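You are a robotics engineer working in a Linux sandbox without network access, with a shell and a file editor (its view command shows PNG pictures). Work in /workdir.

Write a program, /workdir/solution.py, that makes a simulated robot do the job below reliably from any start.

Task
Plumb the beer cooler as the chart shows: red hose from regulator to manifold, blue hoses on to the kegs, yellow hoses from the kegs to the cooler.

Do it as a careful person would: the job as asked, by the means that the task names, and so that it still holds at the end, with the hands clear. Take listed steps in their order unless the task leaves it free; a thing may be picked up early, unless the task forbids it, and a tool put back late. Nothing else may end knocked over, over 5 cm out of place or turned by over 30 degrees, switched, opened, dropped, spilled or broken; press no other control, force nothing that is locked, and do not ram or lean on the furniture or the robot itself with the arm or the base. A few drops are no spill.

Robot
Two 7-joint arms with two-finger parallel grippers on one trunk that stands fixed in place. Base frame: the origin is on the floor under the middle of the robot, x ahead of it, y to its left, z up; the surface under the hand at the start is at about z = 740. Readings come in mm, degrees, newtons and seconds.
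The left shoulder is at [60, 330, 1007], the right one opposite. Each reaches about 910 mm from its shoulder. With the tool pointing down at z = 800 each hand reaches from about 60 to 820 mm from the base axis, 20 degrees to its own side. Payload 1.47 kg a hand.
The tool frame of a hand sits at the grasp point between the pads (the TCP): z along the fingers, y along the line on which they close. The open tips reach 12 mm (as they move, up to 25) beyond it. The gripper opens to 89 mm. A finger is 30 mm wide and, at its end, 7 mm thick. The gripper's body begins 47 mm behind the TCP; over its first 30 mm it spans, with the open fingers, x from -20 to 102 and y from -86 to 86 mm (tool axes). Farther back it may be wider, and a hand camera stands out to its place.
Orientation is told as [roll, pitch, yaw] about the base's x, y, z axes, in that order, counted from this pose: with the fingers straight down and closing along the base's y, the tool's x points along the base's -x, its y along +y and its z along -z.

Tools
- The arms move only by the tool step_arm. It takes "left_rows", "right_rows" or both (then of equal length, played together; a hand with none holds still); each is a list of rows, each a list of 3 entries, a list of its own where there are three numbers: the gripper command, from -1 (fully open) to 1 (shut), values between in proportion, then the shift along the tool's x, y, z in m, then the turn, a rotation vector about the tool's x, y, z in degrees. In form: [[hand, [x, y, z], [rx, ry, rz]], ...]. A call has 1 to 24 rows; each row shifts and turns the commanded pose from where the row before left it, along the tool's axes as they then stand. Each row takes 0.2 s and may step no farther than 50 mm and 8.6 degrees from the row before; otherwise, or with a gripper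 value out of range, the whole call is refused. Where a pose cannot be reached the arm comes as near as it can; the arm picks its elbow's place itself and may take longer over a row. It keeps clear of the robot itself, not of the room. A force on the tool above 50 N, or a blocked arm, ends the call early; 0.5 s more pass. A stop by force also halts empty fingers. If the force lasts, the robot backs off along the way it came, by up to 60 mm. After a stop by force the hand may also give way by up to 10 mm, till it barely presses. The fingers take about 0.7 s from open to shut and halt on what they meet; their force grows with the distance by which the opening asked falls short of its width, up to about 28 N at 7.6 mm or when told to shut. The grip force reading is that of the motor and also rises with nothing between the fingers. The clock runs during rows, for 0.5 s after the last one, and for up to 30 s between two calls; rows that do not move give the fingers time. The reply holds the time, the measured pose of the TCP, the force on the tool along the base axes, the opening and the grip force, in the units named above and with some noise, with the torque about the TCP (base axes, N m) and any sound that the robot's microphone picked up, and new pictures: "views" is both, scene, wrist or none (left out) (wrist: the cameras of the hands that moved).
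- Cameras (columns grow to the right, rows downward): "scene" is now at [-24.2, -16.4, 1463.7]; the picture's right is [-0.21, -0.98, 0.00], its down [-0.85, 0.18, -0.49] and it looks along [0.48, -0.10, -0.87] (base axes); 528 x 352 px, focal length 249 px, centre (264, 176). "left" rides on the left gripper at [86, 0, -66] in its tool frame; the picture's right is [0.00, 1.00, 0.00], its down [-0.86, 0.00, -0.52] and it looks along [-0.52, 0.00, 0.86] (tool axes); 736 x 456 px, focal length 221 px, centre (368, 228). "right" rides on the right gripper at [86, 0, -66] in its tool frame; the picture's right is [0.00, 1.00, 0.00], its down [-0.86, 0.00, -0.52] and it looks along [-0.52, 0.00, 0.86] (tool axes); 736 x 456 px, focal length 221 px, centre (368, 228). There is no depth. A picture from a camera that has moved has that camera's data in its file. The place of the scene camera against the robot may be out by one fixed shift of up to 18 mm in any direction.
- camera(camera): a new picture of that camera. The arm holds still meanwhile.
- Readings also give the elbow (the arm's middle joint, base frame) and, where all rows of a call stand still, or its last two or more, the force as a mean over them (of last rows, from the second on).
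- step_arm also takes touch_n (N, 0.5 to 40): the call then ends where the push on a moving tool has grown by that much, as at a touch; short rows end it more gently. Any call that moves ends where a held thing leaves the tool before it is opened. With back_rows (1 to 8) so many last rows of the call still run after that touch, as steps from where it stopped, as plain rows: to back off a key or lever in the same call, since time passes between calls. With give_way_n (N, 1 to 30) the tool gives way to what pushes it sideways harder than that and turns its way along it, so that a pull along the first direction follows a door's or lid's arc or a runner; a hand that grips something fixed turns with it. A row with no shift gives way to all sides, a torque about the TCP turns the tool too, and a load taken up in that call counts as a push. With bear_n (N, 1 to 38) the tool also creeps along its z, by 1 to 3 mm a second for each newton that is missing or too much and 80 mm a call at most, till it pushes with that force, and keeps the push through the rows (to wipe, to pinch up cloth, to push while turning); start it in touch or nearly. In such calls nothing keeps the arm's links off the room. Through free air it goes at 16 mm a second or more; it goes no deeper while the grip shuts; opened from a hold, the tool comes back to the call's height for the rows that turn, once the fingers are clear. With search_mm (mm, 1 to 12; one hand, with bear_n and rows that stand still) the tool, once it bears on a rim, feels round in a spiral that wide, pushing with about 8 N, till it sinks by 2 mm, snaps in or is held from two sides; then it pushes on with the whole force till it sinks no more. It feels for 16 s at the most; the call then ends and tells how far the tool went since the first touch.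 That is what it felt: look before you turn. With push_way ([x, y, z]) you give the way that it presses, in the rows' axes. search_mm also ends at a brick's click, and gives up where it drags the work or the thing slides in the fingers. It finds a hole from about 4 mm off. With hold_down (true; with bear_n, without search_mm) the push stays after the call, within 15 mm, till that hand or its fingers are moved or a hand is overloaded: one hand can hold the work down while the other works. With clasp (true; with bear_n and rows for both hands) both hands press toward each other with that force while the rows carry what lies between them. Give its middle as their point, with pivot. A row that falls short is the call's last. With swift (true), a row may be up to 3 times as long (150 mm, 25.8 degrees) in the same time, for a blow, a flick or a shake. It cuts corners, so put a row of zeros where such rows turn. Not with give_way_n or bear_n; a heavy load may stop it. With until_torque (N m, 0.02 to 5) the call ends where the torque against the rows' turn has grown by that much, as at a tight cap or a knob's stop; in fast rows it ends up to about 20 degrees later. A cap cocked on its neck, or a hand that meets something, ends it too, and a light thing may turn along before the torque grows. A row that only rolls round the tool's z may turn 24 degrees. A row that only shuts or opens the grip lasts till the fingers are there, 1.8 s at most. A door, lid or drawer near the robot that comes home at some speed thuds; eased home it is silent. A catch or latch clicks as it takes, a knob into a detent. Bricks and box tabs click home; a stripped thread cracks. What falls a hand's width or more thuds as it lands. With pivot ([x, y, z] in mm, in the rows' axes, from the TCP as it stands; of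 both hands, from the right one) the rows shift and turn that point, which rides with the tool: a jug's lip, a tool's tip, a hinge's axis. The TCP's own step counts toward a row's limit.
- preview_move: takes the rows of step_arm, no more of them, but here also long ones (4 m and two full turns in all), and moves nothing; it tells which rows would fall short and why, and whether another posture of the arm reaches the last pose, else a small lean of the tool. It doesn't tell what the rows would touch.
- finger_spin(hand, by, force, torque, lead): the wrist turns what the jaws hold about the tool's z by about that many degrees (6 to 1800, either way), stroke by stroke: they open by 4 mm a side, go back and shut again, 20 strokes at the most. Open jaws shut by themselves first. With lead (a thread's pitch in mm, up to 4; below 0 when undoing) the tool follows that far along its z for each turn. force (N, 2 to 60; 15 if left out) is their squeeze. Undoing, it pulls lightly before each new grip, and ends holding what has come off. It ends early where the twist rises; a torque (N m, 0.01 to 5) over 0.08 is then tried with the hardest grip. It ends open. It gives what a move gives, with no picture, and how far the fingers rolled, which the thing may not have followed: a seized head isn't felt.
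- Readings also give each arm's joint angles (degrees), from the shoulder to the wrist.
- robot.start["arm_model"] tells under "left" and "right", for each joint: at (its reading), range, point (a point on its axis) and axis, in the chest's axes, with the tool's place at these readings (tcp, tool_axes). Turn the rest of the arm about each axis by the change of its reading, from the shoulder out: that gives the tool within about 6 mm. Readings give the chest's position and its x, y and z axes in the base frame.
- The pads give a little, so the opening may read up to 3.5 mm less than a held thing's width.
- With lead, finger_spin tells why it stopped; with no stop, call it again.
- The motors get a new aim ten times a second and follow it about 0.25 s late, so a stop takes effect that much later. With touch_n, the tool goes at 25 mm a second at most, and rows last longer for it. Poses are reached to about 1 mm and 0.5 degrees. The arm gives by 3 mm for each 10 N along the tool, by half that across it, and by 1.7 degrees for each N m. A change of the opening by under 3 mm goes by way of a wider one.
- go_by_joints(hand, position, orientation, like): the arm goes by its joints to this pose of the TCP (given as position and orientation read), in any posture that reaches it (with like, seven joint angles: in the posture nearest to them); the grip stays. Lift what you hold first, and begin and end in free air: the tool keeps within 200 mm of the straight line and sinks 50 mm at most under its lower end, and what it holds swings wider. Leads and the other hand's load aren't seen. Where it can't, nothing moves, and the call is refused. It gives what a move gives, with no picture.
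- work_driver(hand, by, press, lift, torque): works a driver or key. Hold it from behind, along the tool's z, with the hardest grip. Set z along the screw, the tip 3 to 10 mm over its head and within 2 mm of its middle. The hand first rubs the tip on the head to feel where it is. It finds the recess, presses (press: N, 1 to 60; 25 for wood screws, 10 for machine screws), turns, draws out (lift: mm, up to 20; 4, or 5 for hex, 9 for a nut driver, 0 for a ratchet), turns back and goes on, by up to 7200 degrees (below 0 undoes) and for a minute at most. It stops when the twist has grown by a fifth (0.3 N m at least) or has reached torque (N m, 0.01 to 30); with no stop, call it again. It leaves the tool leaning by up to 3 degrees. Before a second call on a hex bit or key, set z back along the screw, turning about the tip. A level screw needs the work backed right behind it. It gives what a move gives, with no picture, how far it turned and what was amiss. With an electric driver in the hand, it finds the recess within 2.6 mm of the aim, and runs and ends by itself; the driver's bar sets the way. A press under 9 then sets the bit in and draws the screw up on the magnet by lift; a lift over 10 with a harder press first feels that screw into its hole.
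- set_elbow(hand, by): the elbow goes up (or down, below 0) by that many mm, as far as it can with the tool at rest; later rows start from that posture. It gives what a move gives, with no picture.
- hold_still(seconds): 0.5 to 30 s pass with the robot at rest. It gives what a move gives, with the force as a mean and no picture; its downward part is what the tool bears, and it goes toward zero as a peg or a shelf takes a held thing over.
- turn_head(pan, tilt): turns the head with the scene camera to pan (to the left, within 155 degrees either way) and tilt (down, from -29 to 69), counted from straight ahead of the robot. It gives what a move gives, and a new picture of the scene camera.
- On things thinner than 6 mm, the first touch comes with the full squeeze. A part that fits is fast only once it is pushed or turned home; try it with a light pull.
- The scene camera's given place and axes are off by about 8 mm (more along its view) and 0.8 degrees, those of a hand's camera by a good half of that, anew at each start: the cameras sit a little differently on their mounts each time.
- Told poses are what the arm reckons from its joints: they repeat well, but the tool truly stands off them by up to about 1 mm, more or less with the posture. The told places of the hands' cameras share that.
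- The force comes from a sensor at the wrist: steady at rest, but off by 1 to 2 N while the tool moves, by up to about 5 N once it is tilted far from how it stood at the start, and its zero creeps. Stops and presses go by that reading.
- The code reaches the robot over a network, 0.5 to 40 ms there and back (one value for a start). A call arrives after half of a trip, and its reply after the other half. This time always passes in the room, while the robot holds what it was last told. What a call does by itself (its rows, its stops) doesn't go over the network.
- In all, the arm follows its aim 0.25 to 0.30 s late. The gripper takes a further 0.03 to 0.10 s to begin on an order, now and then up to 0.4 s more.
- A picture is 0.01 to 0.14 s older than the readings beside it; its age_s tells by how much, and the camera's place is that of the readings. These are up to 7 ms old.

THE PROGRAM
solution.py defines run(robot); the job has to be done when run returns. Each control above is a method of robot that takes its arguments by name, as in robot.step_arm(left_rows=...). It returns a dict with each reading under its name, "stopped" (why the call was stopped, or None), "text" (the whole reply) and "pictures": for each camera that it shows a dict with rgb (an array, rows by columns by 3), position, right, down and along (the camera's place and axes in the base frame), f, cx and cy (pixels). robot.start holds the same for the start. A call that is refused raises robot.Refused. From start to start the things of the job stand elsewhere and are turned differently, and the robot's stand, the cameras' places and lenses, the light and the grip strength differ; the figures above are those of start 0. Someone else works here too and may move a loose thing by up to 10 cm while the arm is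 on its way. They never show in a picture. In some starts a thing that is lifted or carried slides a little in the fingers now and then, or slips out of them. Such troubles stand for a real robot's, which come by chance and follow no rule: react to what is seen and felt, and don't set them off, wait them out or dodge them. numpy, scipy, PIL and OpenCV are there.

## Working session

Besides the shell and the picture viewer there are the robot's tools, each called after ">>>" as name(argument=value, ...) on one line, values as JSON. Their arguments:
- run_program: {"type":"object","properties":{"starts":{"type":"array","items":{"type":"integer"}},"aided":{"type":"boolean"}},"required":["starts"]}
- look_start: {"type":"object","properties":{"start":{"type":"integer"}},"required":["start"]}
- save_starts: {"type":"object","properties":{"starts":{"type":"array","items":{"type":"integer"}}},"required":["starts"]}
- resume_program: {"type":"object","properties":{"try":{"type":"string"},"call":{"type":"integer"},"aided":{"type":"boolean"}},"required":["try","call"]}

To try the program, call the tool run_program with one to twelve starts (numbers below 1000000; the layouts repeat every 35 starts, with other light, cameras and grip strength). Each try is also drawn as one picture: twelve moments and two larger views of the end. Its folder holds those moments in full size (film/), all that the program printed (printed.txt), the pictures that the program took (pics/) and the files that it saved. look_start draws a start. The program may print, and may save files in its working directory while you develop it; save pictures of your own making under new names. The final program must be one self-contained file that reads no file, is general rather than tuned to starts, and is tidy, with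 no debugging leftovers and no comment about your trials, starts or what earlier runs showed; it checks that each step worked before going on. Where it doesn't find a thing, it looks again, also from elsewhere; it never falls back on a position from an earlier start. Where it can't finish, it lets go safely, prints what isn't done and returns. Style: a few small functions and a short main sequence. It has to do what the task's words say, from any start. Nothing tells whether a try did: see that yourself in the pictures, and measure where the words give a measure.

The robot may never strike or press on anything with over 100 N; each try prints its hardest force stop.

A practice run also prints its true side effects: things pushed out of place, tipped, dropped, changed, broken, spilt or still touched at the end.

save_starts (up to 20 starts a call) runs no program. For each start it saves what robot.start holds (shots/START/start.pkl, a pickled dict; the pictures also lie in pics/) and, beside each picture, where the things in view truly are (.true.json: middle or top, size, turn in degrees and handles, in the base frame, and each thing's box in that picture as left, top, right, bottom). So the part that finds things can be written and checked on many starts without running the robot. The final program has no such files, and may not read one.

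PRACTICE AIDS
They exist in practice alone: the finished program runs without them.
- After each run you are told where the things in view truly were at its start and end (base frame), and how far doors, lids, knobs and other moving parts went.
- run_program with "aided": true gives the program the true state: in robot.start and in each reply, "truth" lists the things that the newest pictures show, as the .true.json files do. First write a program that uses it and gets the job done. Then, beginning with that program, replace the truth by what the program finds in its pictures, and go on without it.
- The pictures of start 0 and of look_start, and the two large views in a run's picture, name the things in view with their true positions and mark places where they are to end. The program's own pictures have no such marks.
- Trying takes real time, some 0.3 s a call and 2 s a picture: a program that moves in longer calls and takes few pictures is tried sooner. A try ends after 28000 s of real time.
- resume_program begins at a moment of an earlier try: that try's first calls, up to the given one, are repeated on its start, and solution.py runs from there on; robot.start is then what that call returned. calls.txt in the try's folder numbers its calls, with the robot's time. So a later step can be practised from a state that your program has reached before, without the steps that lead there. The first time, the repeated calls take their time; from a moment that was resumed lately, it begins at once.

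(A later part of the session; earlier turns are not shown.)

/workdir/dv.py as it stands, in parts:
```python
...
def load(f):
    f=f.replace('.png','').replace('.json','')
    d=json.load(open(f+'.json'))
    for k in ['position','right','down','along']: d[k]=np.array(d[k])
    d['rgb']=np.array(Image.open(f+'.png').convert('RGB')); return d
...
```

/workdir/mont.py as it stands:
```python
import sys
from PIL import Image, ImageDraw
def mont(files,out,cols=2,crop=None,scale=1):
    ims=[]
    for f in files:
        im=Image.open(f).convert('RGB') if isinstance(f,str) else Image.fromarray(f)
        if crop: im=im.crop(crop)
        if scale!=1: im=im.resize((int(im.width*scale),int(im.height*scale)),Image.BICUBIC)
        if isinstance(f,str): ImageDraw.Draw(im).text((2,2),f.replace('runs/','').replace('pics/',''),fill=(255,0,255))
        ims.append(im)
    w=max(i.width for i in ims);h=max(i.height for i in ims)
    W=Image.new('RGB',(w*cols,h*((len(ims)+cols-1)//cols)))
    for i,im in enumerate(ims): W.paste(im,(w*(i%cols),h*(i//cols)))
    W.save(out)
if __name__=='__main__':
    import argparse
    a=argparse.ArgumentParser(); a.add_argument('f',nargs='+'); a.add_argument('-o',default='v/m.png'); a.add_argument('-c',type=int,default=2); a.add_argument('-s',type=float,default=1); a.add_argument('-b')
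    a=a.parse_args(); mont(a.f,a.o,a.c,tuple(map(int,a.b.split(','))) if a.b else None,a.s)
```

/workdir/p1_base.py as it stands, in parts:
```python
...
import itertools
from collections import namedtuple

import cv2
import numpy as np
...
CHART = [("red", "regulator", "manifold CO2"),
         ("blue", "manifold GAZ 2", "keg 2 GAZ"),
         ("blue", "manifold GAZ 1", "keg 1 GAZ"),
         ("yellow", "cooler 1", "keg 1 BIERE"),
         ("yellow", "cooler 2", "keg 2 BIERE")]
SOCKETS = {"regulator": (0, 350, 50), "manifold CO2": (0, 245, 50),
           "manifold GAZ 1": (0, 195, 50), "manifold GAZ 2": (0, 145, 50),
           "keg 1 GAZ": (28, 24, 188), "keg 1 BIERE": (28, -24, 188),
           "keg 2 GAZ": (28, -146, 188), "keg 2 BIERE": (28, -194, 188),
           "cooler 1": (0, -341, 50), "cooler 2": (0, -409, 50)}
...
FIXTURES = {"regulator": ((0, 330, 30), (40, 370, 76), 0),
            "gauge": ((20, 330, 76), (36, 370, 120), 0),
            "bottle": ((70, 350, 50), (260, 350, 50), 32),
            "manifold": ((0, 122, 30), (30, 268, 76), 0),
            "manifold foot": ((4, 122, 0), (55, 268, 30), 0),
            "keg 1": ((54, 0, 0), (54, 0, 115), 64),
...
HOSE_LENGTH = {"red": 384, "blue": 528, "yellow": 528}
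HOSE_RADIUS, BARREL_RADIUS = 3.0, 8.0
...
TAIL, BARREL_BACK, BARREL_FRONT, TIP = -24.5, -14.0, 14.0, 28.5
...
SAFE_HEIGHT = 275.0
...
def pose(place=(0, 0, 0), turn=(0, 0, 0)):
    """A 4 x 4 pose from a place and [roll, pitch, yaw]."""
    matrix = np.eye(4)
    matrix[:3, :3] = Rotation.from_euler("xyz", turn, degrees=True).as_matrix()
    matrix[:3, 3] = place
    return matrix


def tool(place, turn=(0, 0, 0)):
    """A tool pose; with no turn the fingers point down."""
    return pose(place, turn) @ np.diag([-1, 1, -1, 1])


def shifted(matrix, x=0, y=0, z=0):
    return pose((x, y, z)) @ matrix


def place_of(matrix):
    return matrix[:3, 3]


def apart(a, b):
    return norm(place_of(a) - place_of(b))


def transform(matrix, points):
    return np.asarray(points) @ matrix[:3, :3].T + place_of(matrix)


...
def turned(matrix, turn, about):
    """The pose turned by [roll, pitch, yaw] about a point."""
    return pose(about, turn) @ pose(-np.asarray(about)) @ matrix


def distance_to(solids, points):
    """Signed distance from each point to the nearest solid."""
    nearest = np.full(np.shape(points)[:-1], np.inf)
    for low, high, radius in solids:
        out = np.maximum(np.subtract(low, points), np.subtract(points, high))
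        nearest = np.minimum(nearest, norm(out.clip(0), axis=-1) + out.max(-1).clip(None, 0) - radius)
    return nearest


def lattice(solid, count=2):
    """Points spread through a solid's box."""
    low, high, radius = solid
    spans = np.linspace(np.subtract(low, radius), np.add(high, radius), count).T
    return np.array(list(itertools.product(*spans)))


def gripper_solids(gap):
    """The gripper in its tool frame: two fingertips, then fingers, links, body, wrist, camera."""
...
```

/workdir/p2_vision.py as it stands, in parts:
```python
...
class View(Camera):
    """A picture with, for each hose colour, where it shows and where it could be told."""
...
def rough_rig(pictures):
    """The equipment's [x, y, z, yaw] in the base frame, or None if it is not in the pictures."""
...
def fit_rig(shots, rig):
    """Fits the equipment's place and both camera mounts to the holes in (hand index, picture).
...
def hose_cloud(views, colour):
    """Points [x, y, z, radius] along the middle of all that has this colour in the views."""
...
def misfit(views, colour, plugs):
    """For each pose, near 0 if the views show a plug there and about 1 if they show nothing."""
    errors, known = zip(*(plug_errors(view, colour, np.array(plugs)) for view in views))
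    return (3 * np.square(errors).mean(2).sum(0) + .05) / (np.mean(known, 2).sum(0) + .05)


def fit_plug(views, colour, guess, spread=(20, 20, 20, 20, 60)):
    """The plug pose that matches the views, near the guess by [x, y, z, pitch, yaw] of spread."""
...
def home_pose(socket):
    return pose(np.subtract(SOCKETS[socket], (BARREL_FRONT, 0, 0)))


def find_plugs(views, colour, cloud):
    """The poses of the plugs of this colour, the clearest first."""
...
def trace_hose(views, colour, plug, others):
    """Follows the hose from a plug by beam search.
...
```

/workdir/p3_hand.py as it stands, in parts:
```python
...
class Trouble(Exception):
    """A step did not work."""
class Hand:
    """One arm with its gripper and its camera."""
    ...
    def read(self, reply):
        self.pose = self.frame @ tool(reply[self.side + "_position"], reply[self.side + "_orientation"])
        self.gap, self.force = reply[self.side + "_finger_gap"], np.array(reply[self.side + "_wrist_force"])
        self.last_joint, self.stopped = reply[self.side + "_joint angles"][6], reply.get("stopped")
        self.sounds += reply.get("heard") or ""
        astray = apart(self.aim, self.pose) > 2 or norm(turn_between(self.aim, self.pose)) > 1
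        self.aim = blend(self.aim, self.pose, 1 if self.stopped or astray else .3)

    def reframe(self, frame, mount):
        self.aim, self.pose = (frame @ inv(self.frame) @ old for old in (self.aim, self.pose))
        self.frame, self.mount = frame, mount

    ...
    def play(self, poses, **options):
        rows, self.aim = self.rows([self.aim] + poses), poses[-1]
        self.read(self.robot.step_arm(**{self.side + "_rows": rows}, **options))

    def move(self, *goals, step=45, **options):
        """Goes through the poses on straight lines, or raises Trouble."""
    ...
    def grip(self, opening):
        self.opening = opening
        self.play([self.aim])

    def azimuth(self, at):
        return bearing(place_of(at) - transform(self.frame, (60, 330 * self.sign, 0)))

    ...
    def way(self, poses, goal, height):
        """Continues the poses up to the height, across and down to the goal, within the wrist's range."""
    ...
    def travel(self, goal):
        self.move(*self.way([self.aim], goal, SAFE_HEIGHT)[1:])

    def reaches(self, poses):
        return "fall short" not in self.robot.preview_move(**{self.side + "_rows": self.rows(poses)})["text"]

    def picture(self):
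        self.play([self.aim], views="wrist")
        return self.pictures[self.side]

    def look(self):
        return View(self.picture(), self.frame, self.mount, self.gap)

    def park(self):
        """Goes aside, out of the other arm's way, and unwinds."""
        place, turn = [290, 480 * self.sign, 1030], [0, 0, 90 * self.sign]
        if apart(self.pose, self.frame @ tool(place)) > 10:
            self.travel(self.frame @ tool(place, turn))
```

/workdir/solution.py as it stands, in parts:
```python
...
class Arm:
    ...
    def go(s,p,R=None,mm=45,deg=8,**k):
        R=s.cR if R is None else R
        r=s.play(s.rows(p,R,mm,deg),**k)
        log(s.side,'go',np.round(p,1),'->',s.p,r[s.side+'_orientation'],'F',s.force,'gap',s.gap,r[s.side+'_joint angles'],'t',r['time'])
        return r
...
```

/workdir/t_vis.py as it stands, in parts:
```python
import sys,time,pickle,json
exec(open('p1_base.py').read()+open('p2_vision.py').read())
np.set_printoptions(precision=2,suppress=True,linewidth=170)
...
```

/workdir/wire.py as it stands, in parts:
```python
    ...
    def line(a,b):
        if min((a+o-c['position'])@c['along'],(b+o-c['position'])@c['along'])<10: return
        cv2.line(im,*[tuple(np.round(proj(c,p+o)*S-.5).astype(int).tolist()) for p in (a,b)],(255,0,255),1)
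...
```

```bash
cd /workdir && python3 - <<'E'
s=open('p1_base.py').read()
s=s.replace('''def distance_to(''','''def spun(matrix, yaw):
    return turned(matrix, (0, 0, yaw), place_of(matrix))


def distance_to(''')
open('p1_base.py','w').write(s)
s=open('p3_hand.py').read()
s=s[:s.index('    def park(self):')]+'''    def park(self):
        """Goes out of the other arm's way, with the elbow outward."""
        place, turn = [290, 480 * self.sign, 1030], [0, 0, 180]
        if apart(self.pose, self.frame @ tool(place)) > 10:
            self.opening = 0
            self.travel(self.frame @ tool(place, turn))
            with suppress(self.robot.Refused):
                self.read(self.robot.go_by_joints(hand=self.side, position=place, orientation=turn,
                                                  like=[54, -79, -43, 136, -46, 112, 24]))
'''
s=s.replace('''        self.sounds += reply.get("heard") or ""
''','''        self.pictures = reply.get("pictures")
        self.sounds += reply.get("heard") or ""
''')
open('p3_hand.py','w').write(s)
s=open('p1_base.py').read()
s=s.replace('from collections import namedtuple\n','from collections import namedtuple\nfrom contextlib import suppress\n')
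open('p1_base.py','w').write(s)
E
cat > p4_act.py <<'E'


# ---------------------------------------------------------------- looking round

def locate_equipment(hands):
    """Finds the equipment and the cameras' mounting errors, and gives both to the hands."""
    shots, rig = [], None
    for index, hand in enumerate(hands):
        hands[1 - index].park()
        hand.park()
        hand.travel(tool((330, 100 * hand.sign, 1020)))
        shots.append((index, hand.picture()))
        rig = rough_rig([picture for _, picture in shots[:1] + shots[-1:]])
        if rig is None:
            raise Trouble("the equipment is not in sight")
        for x, y, z, roll, pitch, yaw in ((-110, 80, 190, 0, -25, 0), (-120, 60, 240, 0, -20, -20),
                                          (-130, 160, 160, 25, -25, 10), (-130, 260, 160, 0, -15, 20),
                                          (-140, 200, 160, 0, -15, 50), (-140, 130, 180, 0, 0, 100)):
            hand.move(pose(rig[:3], (0, 0, rig[3])) @ tool((x, y * hand.sign, z), (roll * hand.sign, pitch, yaw * hand.sign)))
            shots.append((index, hand.picture()))
        hand.move(shifted(hand.aim, z=100))
    fit = fit_rig(shots, rig)
    if fit is None:
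        raise Trouble("the sockets are not all in sight")
    for hand, mount in zip(hands, fit[1]):
        hand.reframe(fit[0], mount)


Scene = namedtuple("Scene", "colour views plugs obstacles")


def survey(hands, colour, middle):
    """Looks at the table round a place from four sides."""
    hand = take_hand(hands, hands[int(transform(inv(hands[0].frame), middle)[1] < 0)])
    views, hand.opening = [], 0
    for wrist in np.array([130, 45, -45, -130]) * np.copysign(1, hand.last_joint):
        over = tool(middle, (0, 0, 180 + hand.azimuth(pose(middle)) + hand.sign * wrist))
        hand.travel(over @ pose((35, 0, 0)))
        views.append(hand.look())
    clouds = {name: hose_cloud(views, name) for name in HOSE_LENGTH}
    return Scene(colour, views, find_plugs(views, colour, clouds[colour]), np.vstack(list(clouds.values())))


def take_hand(hands, hand):
    for other in hands:
        if other is not hand:
            other.park()
    return hand


def pairings(items):
    if len(items) < 2:
        yield []
    for other in items[1:]:
        for rest in pairings([item for item in items[1:] if item != other]):
            yield [(items[0], other)] + rest


def plugs_for(scene, partner, seated):
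    """The loose plugs that may go into the socket that the chart joins to partner."""
    fixed = [socket for line in CHART if line[0] == scene.colour for socket in line[1:] if socket in seated]
    loose = [plug for plug in scene.plugs if all(apart(plug, home_pose(socket)) > 20 for socket in fixed)]
    ends = [home_pose(socket) for socket in fixed] + loose
    costs = np.array([[cost for cost, _ in trace_hose(scene.views, scene.colour, end, ends)[1]] for end in ends])
    costs = np.minimum(costs, costs.T).clip(0, 70)
    count = 2 * sum(line[0] == scene.colour for line in CHART)
    costs = np.pad(costs.reshape(len(ends), len(ends)), (0, count), constant_values=70)
    pairs = min(pairings(list(range(count))), key=lambda pairs: sum(costs[pair] for pair in pairs))
    note('costs', costs[:count, :count].round(), pairs)
    if partner in fixed:
        return [ends[b] for a, b in pairs if a == fixed.index(partner) and len(fixed) <= b < len(ends)]
    return [ends[i] for pair in pairs if pair[0] >= len(fixed) for i in pair if i < len(ends)]


# ---------------------------------------------------------------- handling a plug

Grasp = namedtuple("Grasp", "hand plug hold opening")


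def room_from_fixtures(at, opening):
    points = np.vstack([lattice(solid, 7) for solid in gripper_solids(opening)])
    return distance_to(FIXTURES.values(), transform(at, points)).min()


def room_from_hoses(scene, plug, at, opening):
    own = distance_to([((TAIL - 10, 0, 0), (BARREL_FRONT, 0, 0), 0)], transform(inv(plug), scene.obstacles[:, :3]))
    others = scene.obstacles[own > BARREL_RADIUS]
    return np.min(distance_to(gripper_solids(opening), transform(inv(at), others[:, :3])) - others[:, 3], initial=99)


def carry_way(hand, poses, socket, hold, height):
    """Continues the poses from a grasp to where the held plug is checked before the socket."""
    lifted, check = shifted(poses[-1], z=35), shifted(home_pose(socket) @ hold, x=-45, z=35)
    back, front = (shifted(end, x=min(0, -115 - end[0, 3])) for end in (lifted, check))
    return hand.way(poses + [lifted, back], front, height) + [check]


def choose_grasp(hands, scene, plugs, socket, height):
    """The roomiest grasp with which an arm can take one of the plugs to the socket, or None."""
    options = []
    for plug, flip, opening in itertools.product(plugs, (180, 0), (28, 22)):
        hold = tool((-6, 0, 18.5), (0, 0, flip))
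        at, home = plug @ hold, home_pose(socket) @ hold
        if min(room_from_fixtures(where, opening) for where in (at, home, shifted(home, x=-30))) > 2:
            room = room_from_hoses(scene, plug, at, opening)
            note('  option', place_of(plug), flip, opening, round(room, 1))
            for hand in hands:
                side = hand.sign * transform(inv(hand.frame), place_of(home) + place_of(at))[1]
                options.append((min(room, 5) + room / 50 + opening / 8 + flip / 200 + side / 1000, Grasp(hand, plug, hold, opening)))
    for _, grasp in sorted(options, key=lambda option: -option[0]):
        hand = grasp.hand
        if norm(place_of(home_pose(socket))[:2] - transform(hand.frame, (60, 330 * hand.sign, 0))[:2]) > 690:
            continue
        take_hand(hands, hand)
        poses = hand.way([hand.aim], grasp.plug @ grasp.hold, SAFE_HEIGHT)
        if hand.reaches(carry_way(hand, poses, socket, grasp.hold, height) + [home_pose(socket) @ grasp.hold]):
            return grasp
    return None


def pick(grasp, colour):
    """Takes hold of the plug, after a close look that it still lies there."""
    hand = grasp.hand
    hand.opening = 60
    hand.travel(shifted(grasp.plug @ grasp.hold, z=70))
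    views = [hand.look()]
    plug = fit_plug(views, colour, grasp.plug, spread=(20, 20, 1, 3, 60))
    note('close', misfit(views, colour, [plug]), plug, 'moved', inv(grasp.plug) @ plug)
    if misfit(views, colour, [plug])[0] > .2 or apart(plug, grasp.plug) > 10:
        raise Trouble("the plug is no longer there")
    hand.grip(grasp.opening)
    at = plug @ grasp.hold
    at = shifted(at, z=max(0, 1.5 - transform(at, lattice(((-15, -18, 25), (15, 18, 25), 0)))[:, 2].min()))
    hand.move(shifted(at, z=25))
    hand.move(at, step=5, touch_n=8)
    hand.grip(0)
    check_held(hand)


def check_held(hand):
    if abs(hand.gap - 2 * BARREL_RADIUS) > 2.5:
        raise Trouble("the plug is not in the fingers")


def push(hand, poses, **options):
    hand.play(poses, bear_n=20, push_way=hand.aim[0, :3].tolist(), **options)


def insert(hand, colour, socket, hold):
    """Pushes the held plug into the socket until it snaps."""
    check_held(hand)
    views = [hand.look()]
    plug = fit_plug(views, colour, views[0].tool @ inv(hold), spread=(20, 1, 2, 3, .5))
    note('in hand', misfit(views, colour, [plug]), hold @ inv(views[0].tool) @ plug)
    home = home_pose(socket) @ inv(plug) @ views[0].tool
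    hand.move(turned(shifted(home, x=BARREL_FRONT - TIP - 4), (0, -2, 0), SOCKETS[socket]), step=15)
    hand.sounds = ""
    push(hand, [hand.aim] * 4, search_mm=5)
    for turn in ((0, -5, 0), (0, 0, 4), (0, 10, 0)):
        if "snap" not in hand.sounds:
            push(hand, [turned(hand.aim, np.multiply(turn, np.sin(phase)), SOCKETS[socket])
                        for phase in np.linspace(0, 2 * np.pi, 17)])
    note('depth', inv(home) @ hand.pose)
    if "snap" not in hand.sounds:
        hand.move(shifted(hand.aim, x=-40), step=10)
        raise Trouble("the plug did not snap in")
    hand.grip(28)
    hand.move(shifted(hand.aim, z=40), step=15)


def lay_down(hand, place):
    """Sets what the fingers hold on the table and lets go."""
    hand.move(shifted(hand.aim, z=30))
    goal = shifted(hand.aim, *(np.append(place[:2], 60) - place_of(hand.aim)))
    hand.move(*hand.way([hand.aim], goal, hand.aim[2, 3])[1:], step=30)
    with suppress(Trouble):
        hand.move(shifted(goal, z=-32), step=5, touch_n=4)
    hand.grip(28)


def plug_in(hands, colour, socket, partner, seated):
    middle = np.array([-160, (SOCKETS[socket][1] + SOCKETS[partner][1]) / 4 + {"red": 50, "blue": 80, "yellow": -130}[colour], SAFE_HEIGHT])
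    scene = survey(hands, colour, middle)
    height = max(SOCKETS[socket][2] + 55, scene.obstacles[:, 2].max() + 45) if colour != "red" else 110
    grasp = choose_grasp(hands, scene, plugs_for(scene, partner, seated), socket, height)
    if grasp is None:
        raise Trouble("no grasp")
    try:
        pick(grasp, colour)
    except Trouble:
        grasp.hand.grip(grasp.opening)
        raise
    try:
        grasp.hand.move(*carry_way(grasp.hand, [grasp.hand.aim], socket, grasp.hold, height)[1:], step=25)
        insert(grasp.hand, colour, socket, grasp.hold)
    except Trouble:
        lay_down(grasp.hand, middle)
        raise


def run(robot):
    hands = [Hand(robot, "left"), Hand(robot, "right")]
    locate_equipment(hands)
    seated = set()
    for colour, *ends in CHART:
        for socket, partner in (ends, ends[::-1]):
            for attempt in range(3):
                try:
                    plug_in(hands, colour, socket, partner, seated)
                    seated.add(socket)
                    break
                except Trouble as trouble:
                    print(f"{socket}: {trouble}")
    survey(hands, "blue", np.array([-160, 100, SAFE_HEIGHT]))
    for hand in hands:
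        hand.park()
E
cat > dev.py <<'E'


# ================= dev wrapper (not in the final file)
import pickle as _pk, time as _tm, traceback as _tb
np.set_printoptions(precision=2, suppress=True, linewidth=200)
_LOG = open('log.txt', 'w'); _S = {'n': 0, 't': 0, 'truth': None, 'k': 0}
def _f(x):
    if isinstance(x, np.ndarray) and x.shape == (4, 4) and np.allclose(x[3], [0, 0, 0, 1]):
        m = x @ np.diag([-1, 1, -1, 1]) if x[2, 2] < 0 else x
        return '<%.1f %.1f %.1f|%.1f %.1f %.1f>' % (*x[:3, 3], *Rotation.from_matrix(m[:3, :3]).as_euler('xyz', degrees=True))
    if isinstance(x, np.ndarray): return str(x.round(2).tolist()) if x.size <= 40 else 'array%s' % (x.shape,)
    if isinstance(x, (list, tuple, set)): return '[' + ' '.join(_f(i) for i in x) + ']'
    if isinstance(x, Hand): return x.side
    if isinstance(x, Camera): return 'V%s' % x.picture.get('n')
    if isinstance(x, dict): return 'pic' if 'rgb' in x else '{' + ' '.join(f'{k}:{_f(v)}' for k, v in x.items()) + '}'
    if isinstance(x, (float, np.floating)): return '%.2f' % x
    return str(x)
def note(*a): print(' '.join(_f(x) for x in a), file=_LOG, flush=True)
class _Robot:
    def __init__(s, r): s.r = r; s.start = r.start; s.Refused = r.Refused
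    def __getattr__(s, name):
        def call(**k):
            _S['n'] += 1
            try: r = getattr(s.r, name)(**k)
            except s.r.Refused as e: note('   #%d' % _S['n'], name, 'REFUSED', e); raise
            side = k.get('hand') or ('left' if 'left_rows' in k else 'right'); rows = k.get(side + '_rows', [])
            for p in (r.get('pictures') or {}).values(): p['n'] = _S['n']; p['gap'] = r.get(side + '_finger_gap'); p['truth'] = r.get('truth')
            if r.get('pictures'): _S['truth'] = r.get('truth')
            _S['t'] = r.get('time', _S['t'])
            if name == 'preview_move': note('   #%d' % _S['n'], 'preview', side, r['text'][:230])
            elif side + '_position' in r:
                note('   #%d' % _S['n'], 't%.0f' % _S['t'], side[0].upper(), name if name != 'step_arm' else len(rows), *[f'{a}' for a in k if a in ('touch_n', 'bear_n', 'search_mm', 'views')],
                     _S.get('frame', np.eye(4)) @ tool(r[side + '_position'], r[side + '_orientation']), 'F', np.array(r[side + '_wrist_force']), 'gap', str(r[side + '_finger_gap']),
                     'J', np.array(r[side + '_joint angles'])[[0, 2, 6]].astype(int), *(['HEARD', r['heard']] if r.get('heard') else []), *(['STOP', r['stopped'][:110]] if r.get('stopped') else []),
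                     *[v for a, v in r.items() if a.startswith('the ')], *(['SHORT'] if 'short' in r['text'] else []))
            return r
        return call
def _trace(name):
    g = globals()[name]
    def w(*a, **k):
        t = _tm.process_time()
        if name in ('plug_in', 'lay_down', 'drag'): note('==', name, *a[1:4])
        try: r = g(*a, **k)
        except Trouble as e:
            if name == 'plug_in': note('!! TROUBLE', e)
            raise
        if name == 'fit_rig':
            _pk.dump((a, r), open('cal.pkl', 'wb'))
            if r is not None: _S['frame'] = r[0]; note('rig', inv(r[0]), r[1])
        elif name == 'find_plugs':
            tr = {tuple(t['centre']) for v in a[0] for t in v.picture['truth'] or [] if t['name'] == a[1] + ' hose plug'}
            T = transform(_S['frame'], np.array(list(tr)).reshape(-1, 3))
            for p in r: note(' plug', a[1], p, 'mis', misfit(a[0], a[1], [p])[0], *(['err', transform(p, (2, 0, 0)) - T[norm(T - transform(p, (2, 0, 0)), axis=1).argmin()]] if tr else []))
            for q in T:
                if all(norm(q - place_of(p)) > 8 for p in r): note(' MISSED', q)
        elif r is not None and name != 'survey': note(name, '->', r, 'cpu %.1f' % (_tm.process_time() - t))
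        else: note(name, 'cpu %.1f' % (_tm.process_time() - t))
        return r
    globals()[name] = w
for _n in 'fit_rig find_plugs plugs_for choose_grasp survey plug_in lay_down drag is_seated'.split():
    if _n in globals(): _trace(_n)
_look = Hand.look; _VIEWS = []
def _look2(s):
    v = _look(s); _VIEWS.append(dict({k: x for k, x in v.picture.items() if k != 'rgb'}, side=s.side, frame=s.frame, mount=s.mount)); return v
Hand.look = _look2
_run = run
def run(robot):
    try: _run(_Robot(robot))
    except Exception: note(_tb.format_exc()); print(_tb.format_exc()[-600:])
    _pk.dump(_VIEWS, open('views.pkl', 'wb'))
E
cat > build.sh <<'E'
#!/bin/sh
cat p1_base.py p2_vision.py p3_hand.py p4_act.py > solution.py
[ "$1" = final ] || cat dev.py >> solution.py
python3 -m py_compile solution.py
E
chmod +x build.sh; ./build.sh
```

```text
(no output)
```

>>> run_program(starts=[0,12], aided=true)

```text
start 0: the program ran to its end; ended at 715 s after 345 calls; force stops 0; side effects: none; picture: runs/008_start0/film.png
truly, at the start (base frame, mm): red hose middle [382.0, 126.0, 748.0]; red hose plug middle [454.0, 31.0, 749.0], turned -87.0 degrees; red hose plug middle [431.0, 16.0, 748.0], turned -159.0 degrees; blue hose middle [401.0, 181.0, 744.0]; blue hose plug middle [356.0, 31.0, 748.0], turned 90.0 degrees; blue hose plug middle [380.0, 24.0, 748.0], turned 147.0 degrees; blue hose middle [285.0, 147.0, 744.0]; blue hose plug middle [289.0, -11.0, 748.0], turned 162.0 degrees; blue hose plug middle [331.0, -5.0, 748.0], turned 46.0 degrees; yellow hose middle [477.0, -326.0, 744.0]; yellow hose plug middle [412.0, -181.0, 748.0], turned 41.0 degrees; yellow hose plug middle [453.0, -170.0, 748.0], turned 141.0 degrees; yellow hose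 middle [347.0, -265.0, 744.0]; yellow hose plug middle [268.0, -127.0, 748.0], turned 47.0 degrees; yellow hose plug middle [307.0, -111.0, 748.0], turned 146.0 degrees
truly, at the end (base frame, mm): red hose middle [382.0, 127.0, 749.0]; red hose plug middle [453.0, 31.0, 749.0], turned -92.0 degrees; red hose plug middle [431.0, 17.0, 748.0], turned -161.0 degrees; blue hose middle [400.0, 184.0, 744.0]; blue hose plug middle [353.0, 38.0, 748.0], turned 163.0 degrees; blue hose plug middle [379.0, 25.0, 748.0], turned 139.0 degrees; blue hose middle [401.0, -16.0, 828.0]; blue hose plug middle [488.0, 145.0, 790.0], turned 74.0 degrees; blue hose plug middle [516.0, -146.0, 928.0], turned -95.0 degrees; yellow hose middle [343.0, -339.0, 771.0]; yellow hose plug middle [489.0, -409.0, 790.0], turned 91.0 degrees; yellow hose plug middle [459.0, -220.0, 754.0], turned -161.0 degrees; yellow hose middle [401.0, -172.0, 829.0]; yellow hose plug middle [488.0, -341.0, 790.0], turned -90.0 degrees; yellow hose plug middle [516.0, -25.0, 928.0], turned 1.0 degrees
regulator: the plug is no longer there
regulator: the plug is no longer there
regulator: the plug is no longer there
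manifold CO2: no grasp
manifold CO2: no grasp
manifold CO2: no grasp
manifold GAZ 1: the plug is no longer there
manifold GAZ 1: the plug is no longer there
manifold GAZ 1: the plug is no longer there
keg 1 GAZ: no grasp
keg 1 GAZ: the plug is no longer there
keg 1 GAZ: the plug is no longer there
keg 2 BIERE: the plug is no longer there
keg 2 BIERE: the plug is no longer there
keg 2 BIERE: the plug is no longer there

start 12: the program ran to its end; ended at 686 s after 341 calls; force stops 0; side effects: set yellow hose b is still touched; picture: runs/008_start12/film.png
truly, at the start (base frame, mm): red hose middle [466.0, 367.0, 748.0]; red hose plug middle [458.0, 247.0, 749.0], turned -99.0 degrees; red hose plug middle [476.0, 244.0, 748.0], turned -144.0 degrees; blue hose middle [416.0, 342.0, 746.0]; blue hose plug middle [313.0, 220.0, 748.0], turned -33.0 degrees; blue hose plug middle [338.0, 208.0, 748.0], turned -38.0 degrees; blue hose middle [227.0, 331.0, 744.0]; blue hose plug middle [205.0, 174.0, 748.0], turned 153.0 degrees; blue hose plug middle [247.0, 174.0, 748.0], turned 36.0 degrees; yellow hose middle [393.0, -107.0, 744.0]; yellow hose plug middle [421.0, 49.0, 748.0], turned 6.0 degrees; yellow hose plug middle [461.0, 36.0, 748.0], turned 106.0 degrees; yellow hose middle [231.0, -67.0, 744.0]; yellow hose plug middle [256.0, 90.0, 748.0], turned 8.0 degrees; yellow hose plug middle [296.0, 78.0, 748.0], turned 108.0 degrees
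truly, at the end (base frame, mm): red hose middle [287.0, 216.0, 744.0]; red hose plug middle [378.0, 294.0, 748.0], turned -90.0 degrees; red hose plug middle [369.0, 309.0, 748.0], turned 177.0 degrees; blue hose middle [409.0, 143.0, 813.0]; blue hose plug middle [428.0, 312.0, 755.0], turned 150.0 degrees; blue hose plug middle [516.0, 124.0, 928.0], turned -91.0 degrees; blue hose middle [386.0, 81.0, 830.0]; blue hose plug middle [488.0, 244.0, 790.0], turned 84.0 degrees; blue hose plug middle [516.0, -45.0, 928.0], turned -92.0 degrees; yellow hose middle [389.0, 78.0, 801.0]; yellow hose plug middle [517.0, 196.0, 748.0], turned -59.0 degrees; yellow hose plug middle [516.0, 76.0, 928.0], turned -78.0 degrees; yellow hose middle [318.0, -362.0, 867.0]; yellow hose plug middle [488.0, -241.0, 790.0], turned -108.0 degrees; yellow hose plug middle [300.0, -480.0, 1005.0], turned -5.0 degrees
regulator: no grasp
regulator: no grasp
regulator: no grasp
manifold CO2: no grasp
manifold CO2: no grasp
manifold CO2: no grasp
manifold GAZ 1: stopped in row 6 (left hand): the force on the tool changed by as much as was asked; the commanded pose now lies on the row's line, as far along as the tool got
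manifold GAZ 1: no grasp
manifold GAZ 1: no grasp
keg 1 GAZ: no grasp
keg 1 GAZ: the plug is no longer there
keg 1 BIERE: stopped in row 6 (right hand): the force on the tool changed by as much as was asked; the commanded pose now lies on the row's line, as far along as the tool got
cooler 2: no grasp
cooler 2: no grasp
cooler 2: no grasp
keg 2 BIERE: no grasp
keg 2 BIERE: no grasp
keg 2 BIERE: no grasp
```

View /workdir/runs/008_start0/film.png

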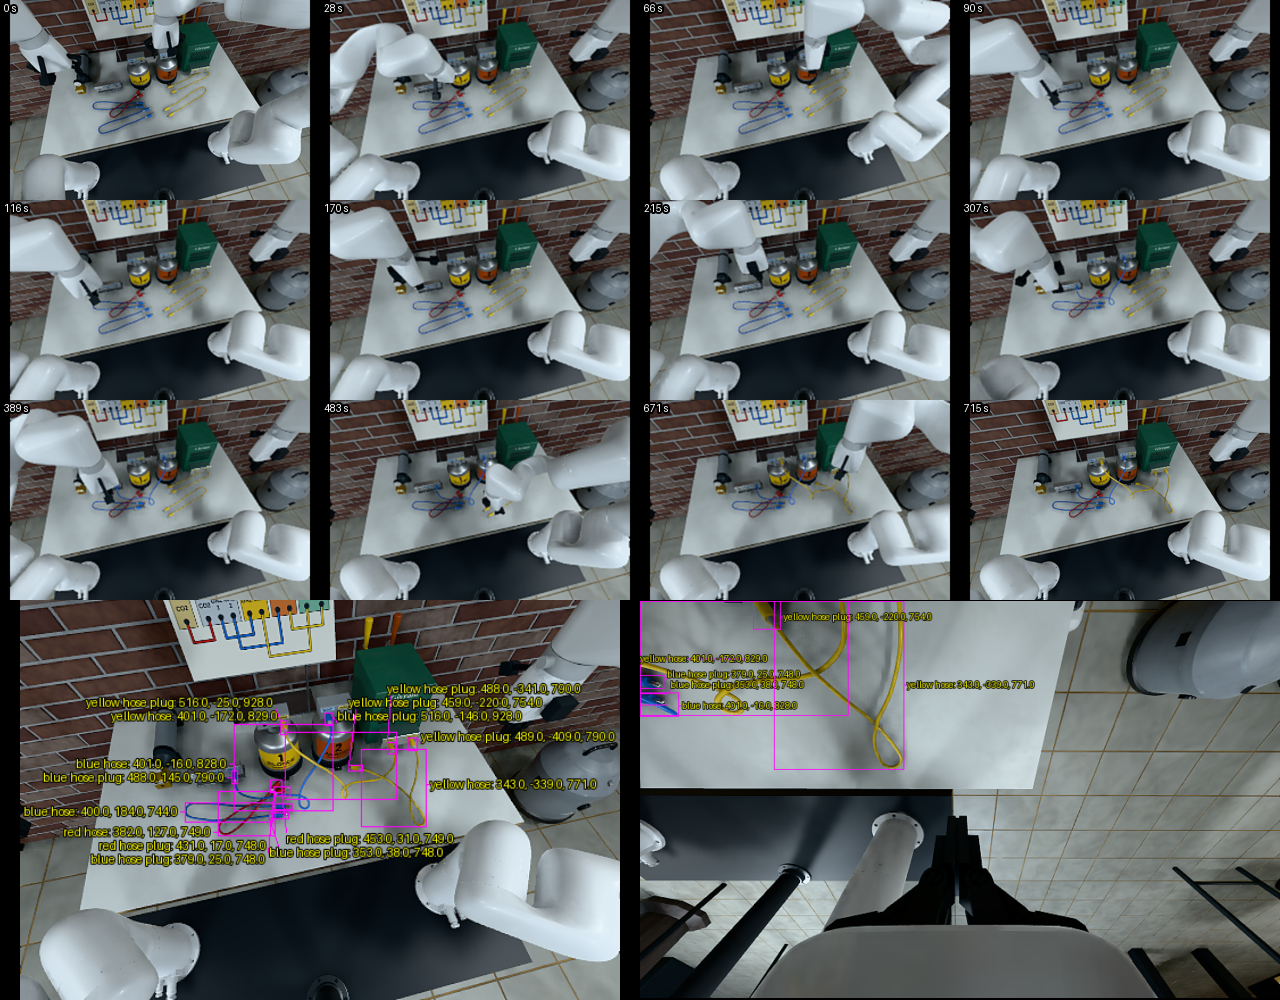

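```bash
cd /workdir; grep -v '^   #' runs/008_start0/log.txt | grep -v option | cut -c1-200 | head -150
```

```text
rig <500.2 -0.9 740.0|0.0 0.0 -0.2> [<4.8 -0.7 -4.2|-0.1 0.3 0.4> <1.8 3.1 -10.1|-0.5 -0.0 0.2>]
== plug_in red regulator manifold CO2
 plug red <-42.8 28.7 4.7|0.0 38.4 141.9> mis 0.16 err [2.25, -2.09, -5.62]
 plug red <-67.1 14.9 4.5|0.0 -30.3 -78.3> mis 0.17 err [2.51, -3.53, -2.55]
survey cpu 0.6
costs [[70.0, 70.0], [70.0, 57.0]] [[0 1]]
plugs_for -> [<-42.8 28.7 4.7|0.0 38.4 141.9> <-67.1 14.9 4.5|0.0 -30.3 -78.3>] cpu 0.5
choose_grasp -> [left <-67.1 14.9 4.5|0.0 -30.3 -78.3> <-6.0 0.0 18.5|0.0 0.0 0.0> 22] cpu 0.1
close [0.37] <-68.0 14.2 4.0|1.1 -29.5 -80.4> moved <0.2 -1.0 -0.7|0.0 0.8 -1.9>
!! TROUBLE the plug is no longer there
== plug_in red regulator manifold CO2
 plug red <-45.9 32.0 6.6|0.0 8.8 -41.8> mis 0.10 err [1.86, -1.09, -2.71]
 plug red <-66.8 14.7 4.7|0.0 -29.9 -78.4> mis 0.17 err [2.85, -3.68, -2.33]
survey cpu 0.6
costs [[35.0, 43.0], [43.0, 57.0]] [[0 1]]
plugs_for -> [<-45.9 32.0 6.6|0.0 8.8 -41.8> <-66.8 14.7 4.7|0.0 -29.9 -78.4>] cpu 0.5
choose_grasp -> [left <-66.8 14.7 4.7|0.0 -29.9 -78.4> <-6.0 0.0 18.5|0.0 0.0 0.0> 28] cpu 0.1
close [0.36] <-67.5 13.8 4.3|0.9 -29.8 -80.3> moved <0.5 -0.9 -0.8|-0.0 0.1 -1.6>
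!! TROUBLE the plug is no longer there
== plug_in red regulator manifold CO2
 plug red <-45.8 32.0 6.6|-0.0 8.9 -42.1> mis 0.09 err [1.97, -1.1, -2.72]
 plug red <-66.9 15.5 4.9|0.0 -24.1 -80.0> mis 0.16 err [2.68, -3.04, -2.29]
survey cpu 0.9
costs [[37.0, 41.0], [41.0, 50.0]] [[0 1]]
plugs_for -> [<-45.8 32.0 6.6|-0.0 8.9 -42.1> <-66.9 15.5 4.9|0.0 -24.1 -80.0>] cpu 0.5
choose_grasp -> [left <-66.9 15.5 4.9|0.0 -24.1 -80.0> <-6.0 0.0 18.5|0.0 0.0 0.0> 22] cpu 0.1
close [0.3] <-67.8 15.7 4.1|1.3 -21.5 -83.2> moved <-0.7 -0.9 -0.6|-0.0 2.6 -3.0>
!! TROUBLE the plug is no longer there
== plug_in red manifold CO2 regulator
 plug red <-45.6 31.8 6.1|0.0 10.0 -42.0> mis 0.10 err [2.15, -1.25, -3.25]
 plug red <-67.5 17.6 4.2|0.0 3.0 -75.3> mis 0.14 err [2.33, -1.07, -3.95]
survey cpu 0.7
costs [[36.0, 36.0], [36.0, 36.0]] [[0 1]]
plugs_for -> [<-45.6 31.8 6.1|0.0 10.0 -42.0> <-67.5 17.6 4.2|0.0 3.0 -75.3>] cpu 0.5
choose_grasp cpu 0.1
!! TROUBLE no grasp
== plug_in red manifold CO2 regulator
 plug red <-45.5 31.5 6.0|-0.0 9.3 -42.1> mis 0.10 err [2.26, -1.57, -3.32]
 plug red <-67.5 17.4 4.5|-0.0 2.7 -75.6> mis 0.14 err [2.24, -1.25, -3.63]
survey cpu 1.1
costs [[34.0, 34.0], [34.0, 35.0]] [[0 1]]
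plugs_for -> [<-45.5 31.5 6.0|-0.0 9.3 -42.1> <-67.5 17.4 4.5|-0.0 2.7 -75.6>] cpu 0.6
choose_grasp cpu 0.1
!! TROUBLE no grasp
== plug_in red manifold CO2 regulator
 plug red <-45.8 31.8 6.0|0.0 10.5 -42.3> mis 0.10 err [2.02, -1.29, -3.39]
 plug red <-67.2 17.4 3.8|0.0 1.9 -76.1> mis 0.14 err [2.59, -1.21, -4.34]
survey cpu 0.6
costs [[36.0, 36.0], [36.0, 37.0]] [[0 1]]
plugs_for -> [<-45.8 31.8 6.0|0.0 10.5 -42.3> <-67.2 17.4 3.8|0.0 1.9 -76.1>] cpu 0.5
choose_grasp cpu 0.1
!! TROUBLE no grasp
== plug_in blue manifold GAZ 2 keg 2 GAZ
 plug blue <-142.2 33.1 5.2|0.0 1.7 -100.8> mis 0.03 err [1.72, -0.39, -2.92]
 plug blue <-119.6 26.3 5.3|0.0 1.7 -105.2> mis 0.03 err [0.16, -0.24, -2.79]
 plug blue <-168.5 -2.5 4.4|0.0 2.9 -81.9> mis 0.04 err [0.97, 0.11, -3.72]
 plug blue <-210.1 -9.2 3.6|0.0 3.4 -81.5> mis 0.04 err [1.44, -0.53, -4.54]
survey cpu 1.2
costs [[58.0, 42.0, 70.0, 68.0], [42.0, 59.0, 70.0, 70.0], [70.0, 70.0, 69.0, 34.0], [68.0, 70.0, 34.0, 67.0]] [[0 1] [2 3]]
plugs_for -> [<-142.2 33.1 5.2|0.0 1.7 -100.8> <-119.6 26.3 5.3|0.0 1.7 -105.2> <-168.5 -2.5 4.4|0.0 2.9 -81.9> <-210.1 -9.2 3.6|0.0 3.4 -81.5>] cpu 1.5
choose_grasp -> [left <-210.1 -9.2 3.6|0.0 3.4 -81.5> <-6.0 0.0 18.5|0.0 0.0 180.0> 28] cpu 0.2
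close [0.07] <-210.9 -7.5 3.7|-0.0 3.1 -81.8> moved <-1.9 -0.6 0.0|0.0 -0.3 -0.3>
in hand [0.17] <0.2 0.1 -2.6|-0.0 -3.2 -0.1>
depth <-1.3 -0.1 2.5|0.8 -1.2 -0.2>
plug_in cpu 3.2
== plug_in blue keg 2 GAZ manifold GAZ 2
 plug blue <-119.7 26.1 5.8|0.0 0.8 -105.3> mis 0.04 err [0.03, -0.42, -2.24]
 plug blue <-11.8 145.1 49.5|0.0 -3.3 -0.6> mis 0.04 err [2.84, -0.79, -0.43]
 plug blue <-151.2 -11.7 5.0|-0.0 2.8 -80.5> mis 0.07 err [1.3, -1.12, -3.17]
 plug blue <-141.8 32.8 5.5|0.0 1.0 -99.2> mis 0.08 err [1.17, -0.72, -2.56]
survey cpu 1.8
costs [[32.0, 61.0, 31.0, 49.0], [61.0, 70.0, 70.0, 67.0], [31.0, 70.0, 70.0, 46.0], [49.0, 67.0, 46.0, 56.0]] [[0 2] [1 3]]
plugs_for -> [<-151.2 -11.7 5.0|-0.0 2.8 -80.5>] cpu 1.7
choose_grasp -> [right <-151.2 -11.7 5.0|-0.0 2.8 -80.5> <-6.0 0.0 18.5|0.0 0.0 180.0> 28] cpu 0.1
close [0.09] <-153.3 -9.5 5.1|0.0 1.3 -79.8> moved <-2.5 -1.6 -0.0|-0.0 -1.5 0.6>
in hand [0.13] <0.9 0.3 -2.4|0.0 -3.3 -0.1>
depth <-1.2 -0.8 1.4|0.3 -0.5 -0.0>
plug_in cpu 3.7
== plug_in blue manifold GAZ 1 keg 1 GAZ
 plug blue <-12.3 145.1 48.8|0.0 -3.6 1.3> mis 0.04 err [2.3, -0.66, -1.16]
 plug blue <-146.2 40.2 5.4|0.0 -1.5 -97.6> mis 0.05 err [0.83, -0.3, -2.57]
 plug blue <-121.2 26.4 4.1|0.0 -1.5 -106.9> mis 0.10 err [-0.5, -1.04, -3.91]
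 MISSED [16.16, -145.07, 188.04]
survey cpu 1.1
costs [[70.0, 27.0, 49.0, 70.0], [27.0, 70.0, 70.0, 67.0], [49.0, 70.0, 66.0, 41.0], [70.0, 67.0, 41.0, 70.0]] [[0 1] [2 3]]
plugs_for -> [<-146.2 40.2 5.4|0.0 -1.5 -97.6> <-121.2 26.4 4.1|0.0 -1.5 -106.9>] cpu 1.4
choose_grasp -> [left <-121.2 26.4 4.1|0.0 -1.5 -106.9> <-6.0 0.0 18.5|0.0 0.0 0.0> 28] cpu 0.1
close [0.23] <-121.7 25.3 4.2|-0.1 0.2 -104.5> moved <1.2 -0.1 0.1|-0.0 1.6 2.4>
!! TROUBLE the plug is no longer there
== plug_in blue manifold GAZ 1 keg 1 GAZ
 plug blue <-12.2 145.2 48.7|0.0 -3.1 1.5> mis 0.04 err [2.45, -0.61, -1.24]
 plug blue <-146.0 40.2 5.1|0.0 -0.4 -97.6> mis 0.05 err [1.03, -0.28, -2.93]
 plug blue <-121.2 26.4 4.3|0.0 -2.7 -107.1> mis 0.10 err [-0.45, -1.08, -3.67]
 MISSED [16.16, -145.07, 188.04]
survey cpu 1.6
costs [[70.0, 25.0, 67.0, 70.0], [25.0, 70.0, 70.0, 60.0], [67.0, 70.0, 65.0, 39.0], [70.0, 60.0, 39.0, 70.0]] [[0 1] [2 3]]
plugs_for -> [<-146.0 40.2 5.1|0.0 -0.4 -97.6> <-121.2 26.4 4.3|0.0 -2.7 -107.1>] cpu 1.4
choose_grasp -> [left <-121.2 26.4 4.3|0.0 -2.7 -107.1> <-6.0 0.0 18.5|0.0 0.0 0.0> 28] cpu 0.1
close [0.24] <-121.7 25.3 4.4|-0.1 -0.5 -105.0> moved <1.2 -0.2 0.1|0.0 2.3 2.0>
!! TROUBLE the plug is no longer there
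== plug_in blue manifold GAZ 1 keg 1 GAZ
 plug blue <-11.9 145.0 48.8|0.0 -3.1 1.2> mis 0.04 err [2.73, -0.84, -1.14]
 plug blue <-145.8 40.0 5.3|0.0 -0.7 -97.6> mis 0.05 err [1.26, -0.48, -2.72]
 plug blue <-120.8 26.3 4.2|0.0 -1.7 -106.6> mis 0.10 err [-0.08, -1.22, -3.75]
 MISSED [16.16, -145.07, 188.04]
survey cpu 1.4
costs [[70.0, 58.0, 44.0, 70.0], [58.0, 70.0, 70.0, 70.0], [44.0, 70.0, 66.0, 39.0], [70.0, 70.0, 39.0, 70.0]] [[0 1] [2 3]]
plugs_for -> [<-145.8 40.0 5.3|0.0 -0.7 -97.6> <-120.8 26.3 4.2|0.0 -1.7 -106.6>] cpu 1.4
choose_grasp -> [left <-120.8 26.3 4.2|0.0 -1.7 -106.6> <-6.0 0.0 18.5|0.0 0.0 180.0> 28] cpu 0.1
close [0.33] <-121.1 28.2 4.4|0.1 -1.7 -108.8> moved <-1.8 -0.8 0.3|0.0 0.0 -2.2>
!! TROUBLE the plug is no longer there
== plug_in blue keg 1 GAZ manifold GAZ 1
 plug blue <-145.8 40.0 5.3|0.0 -1.9 -97.5> mis 0.04 err [1.27, -0.5, -2.64]
 plug blue <-11.9 145.0 48.8|0.0 -3.2 1.3> mis 0.05 err [2.72, -0.8, -1.15]
 plug blue <-120.9 26.1 4.2|-0.0 -2.5 -106.8> mis 0.10 err [-0.14, -1.39, -3.75]
 MISSED [16.16, -145.07, 188.04]
survey cpu 1.2
costs [[70.0, 70.0, 47.0, 70.0], [70.0, 70.0, 70.0, 50.0], [47.0, 70.0, 65.0, 41.0], [70.0, 50.0, 41.0, 70.0]] [[0 2] [1 3]]
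plugs_for -> [] cpu 1.4
choose_grasp cpu 0.0
!! TROUBLE no grasp
== plug_in blue keg 1 GAZ manifold GAZ 1
 plug blue <-145.8 40.1 5.5|0.0 -0.7 -97.3> mis 0.04 err [1.25, -0.33, -2.47]
 plug blue <-12.0 145.0 48.8|0.0 -3.4 1.3> mis 0.05 err [2.63, -0.76, -1.09]
 plug blue <-120.9 26.2 4.3|0.0 -2.2 -106.8> mis 0.10 err [-0.19, -1.23, -3.62]
 MISSED [16.16, -145.07, 188.04]
survey cpu 1.1
costs [[70.0, 62.0, 57.0, 70.0], [62.0, 70.0, 70.0, 63.0], [57.0, 70.0, 66.0, 39.0], [70.0, 63.0, 39.0, 70.0]] [[0 1] [2 3]]
plugs_for -> [<-145.8 40.1 5.5|0.0 -0.7 -97.3> <-120.9 26.2 4.3|0.0 -2.2 -106.8>] cpu 1.3
choose_grasp -> [left <-120.9 26.2 4.3|0.0 -2.2 -106.8> <-6.0 0.0 18.5|0.0 0.0 180.0> 28] cpu 0.1
close [0.32] <-121.4 28.7 4.5|0.1 -2.3 -108.7> moved <-2.2 -1.2 0.3|-0.0 -0.1 -1.8>
!! TROUBLE the plug is no longer there
== plug_in blue keg 1 GAZ manifold GAZ 1
 plug blue <-145.9 40.0 5.2|0.0 -1.7 -97.6> mis 0.04 err [1.16, -0.45, -2.8]
 plug blue <-11.9 145.0 48.8|0.0 -3.0 1.3> mis 0.05 err [2.7, -0.76, -1.17]
 plug blue <-120.9 26.2 4.4|0.0 -2.6 -106.9> mis 0.10 err [-0.18, -1.25, -3.59]
 MISSED [16.16, -145.07, 188.04]
survey cpu 1.2
costs [[70.0, 26.0, 45.0, 70.0], [26.0, 70.0, 70.0, 61.0], [45.0, 70.0, 66.0, 41.0], [70.0, 61.0, 41.0, 70.0]] [[0 1] [2 3]]
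plugs_for -> [<-145.9 40.0 5.2|0.0 -1.7 -97.6> <-120.9 26.2 4.4|0.0 -2.6 -106.9>] cpu 1.6
choose_grasp -> [left <-120.9 26.2 4.4|0.0 -2.6 -106.9> <-6.0 0.0 18.5|0.0 0.0 0.0> 28] cpu 0.1
close [0.24] <-122.2 25.3 4.5|-0.1 -0.6 -104.9> moved <1.2 -0.9 0.1|0.0 2.0 2.0>
!! TROUBLE the plug is no longer there
== plug_in yellow cooler 1 keg 1 BIERE
 plug yellow <-46.8 -172.2 9.5|0.0 5.3 105.7> mis 0.03 err [-0.59, -1.04, 1.25]
 plug yellow <-86.9 -183.8 8.7|0.0 4.9 105.9> mis 0.03 err [0.32, -1.57, 0.46]
 plug yellow <-191.7 -113.7 8.9|0.0 1.1 112.8> mis 0.04 err [0.48, -1.24, 0.8]
 plug yellow <-230.3 -129.6 8.6|0.0 1.6 112.9> mis 0.05 err [0.83, -1.01, 0.49]
survey cpu 1.3
costs [[70.0, 70.0, 70.0, 70.0], [70.0, 70.0, 70.0, 70.0], [70.0, 70.0, 70.0, 43.0], [70.0, 70.0, 43.0, 70.0]] [[0 1] [2 3]]
```

```bash
cd /workdir; cat > off.py <<'E'
import sys,time,pickle,json,glob
from PIL import Image
from mont import mont
exec(open('/workdir/p1_base.py').read()+open('/workdir/p2_vision.py').read())
np.set_printoptions(precision=2,suppress=True,linewidth=170)
def pics(run):
    out=pickle.load(open(f'runs/{run}/views.pkl','rb'))
    return {p['n']:dict(p,run=run) for p in out}
def view(p,frame=None,mount=None):
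    p=dict(p,rgb=np.array(Image.open(f"runs/{p['run']}/pics/{p['n']:03d}_{p['side']}.png").convert('RGB')))
    return View(p,p['frame'] if frame is None else frame,p['mount'] if mount is None else mount,p['gap'])
E
grep -n 'views\|==' runs/008_start0/log.txt | cut -c1-70 | awk '{printf "%s %s %s | ", $2,$3,$4} /==/{print $5,$6,$7}' | head -30; ls runs/008_start0/pics | head -30 | tr '\n' ' '
```

```text
#9 t24 L | #11 t27 L | #13 t29 L | #15 t32 L | #17 t34 L | #19 t36 L | #21 t38 L | #27 t51 R | #29 t54 R | #31 t55 R | #33 t58 R | #35 t60 R | #37 t62 R | #39 t65 R | plug_in red regulator | manifold CO2 
#44 t77 L | #46 t81 L | #48 t85 L | #50 t89 L | #54 t100 L | plug_in red regulator | manifold CO2 
#57 t105 L | #59 t109 L | #61 t113 L | #63 t117 L | #67 t128 L | plug_in red regulator | manifold CO2 
#70 t133 L | #72 t137 L | #74 t141 L | #76 t145 L | #80 t157 L | plug_in red manifold | CO2 regulator 
#83 t162 L | #85 t166 L | #87 t170 L | #89 t174 L | plug_in red manifold | CO2 regulator 
#91 t177 L | #93 t181 L | #95 t185 L | #97 t189 L | plug_in red manifold | CO2 regulator 
#99 t192 L | #101 t196 L | #103 t200 L | #105 t204 L | plug_in blue manifold | GAZ 2 keg
#107 t208 L | #109 t212 L | #111 t216 L | #113 t220 L | #117 t230 L | #124 t243 L | plug_in blue keg | 2 GAZ manifold
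#130 t254 L | #132 t258 L | #134 t262 L | #136 t266 L | #141 t281 R | #148 t293 R | plug_in blue manifold | GAZ 1 keg
#156 t308 L | #158 t311 L | #160 t316 L | #162 t320 L | #166 t332 L | plug_in blue manifold | GAZ 1 keg
#169 t336 L | #171 t340 L | #173 t344 L | #175 t348 L | #179 t361 L | plug_in blue manifold | GAZ 1 keg
#182 t365 L | #184 t369 L | #186 t373 L | #188 t377 L | #191 t385 L | plug_in blue keg | 1 GAZ manifold
#194 t390 L | #196 t394 L | #198 t398 L | #200 t402 L | plug_in blue keg | 1 GAZ manifold
#202 t406 L | #204 t410 L | #206 t414 L | #208 t418 L | #211 t425 L | plug_in blue keg | 1 GAZ manifold
#214 t430 L | #216 t434 L | #218 t438 L | #220 t442 L | #223 t449 L | plug_in yellow cooler | 1 keg 1
#228 t460 R | #230 t464 R | #232 t468 R | #234 t472 R | #238 t483 R | #245 t497 R | plug_in yellow keg | 1 BIERE cooler
#251 t509 R | #253 t513 R | #255 t517 R | #257 t521 R | #260 t528 R | #267 t540 R | plug_in yellow cooler | 2 keg 2
#273 t551 R | #275 t555 R | #277 t560 R | #279 t563 R | #283 t575 R | #290 t589 R | plug_in yellow keg | 2 BIERE cooler
#296 t599 R | #298 t603 R | #300 t607 R | #302 t611 R | #306 t625 R | plug_in yellow keg | 2 BIERE cooler
#309 t629 R | #311 t633 R | #313 t637 R | #315 t641 R | #319 t655 R | plug_in yellow keg | 2 BIERE cooler
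#322 t659 R | #324 t663 R | #326 t667 R | #328 t671 R | #332 t684 R | #337 t696 L | #339 t700 L | #341 t704 L | #343 t708 L | 000_left.json 000_left.png 000_right.json 000_right.png 000_scene.json 000_scene.png 012_left.json 012_left.png 014_left.json 014_left.png 017_left.json 017_left.png 019_left.json 019_left.png 021_left.json 021_left.png 024_left.json 024_left.png 026_left.json 026_left.png 034_right.json 034_right.png 036_right.json 036_right.png 039_right.json 039_right.png 041_right.json 041_right.png 043_right.json 043_right.png 
```

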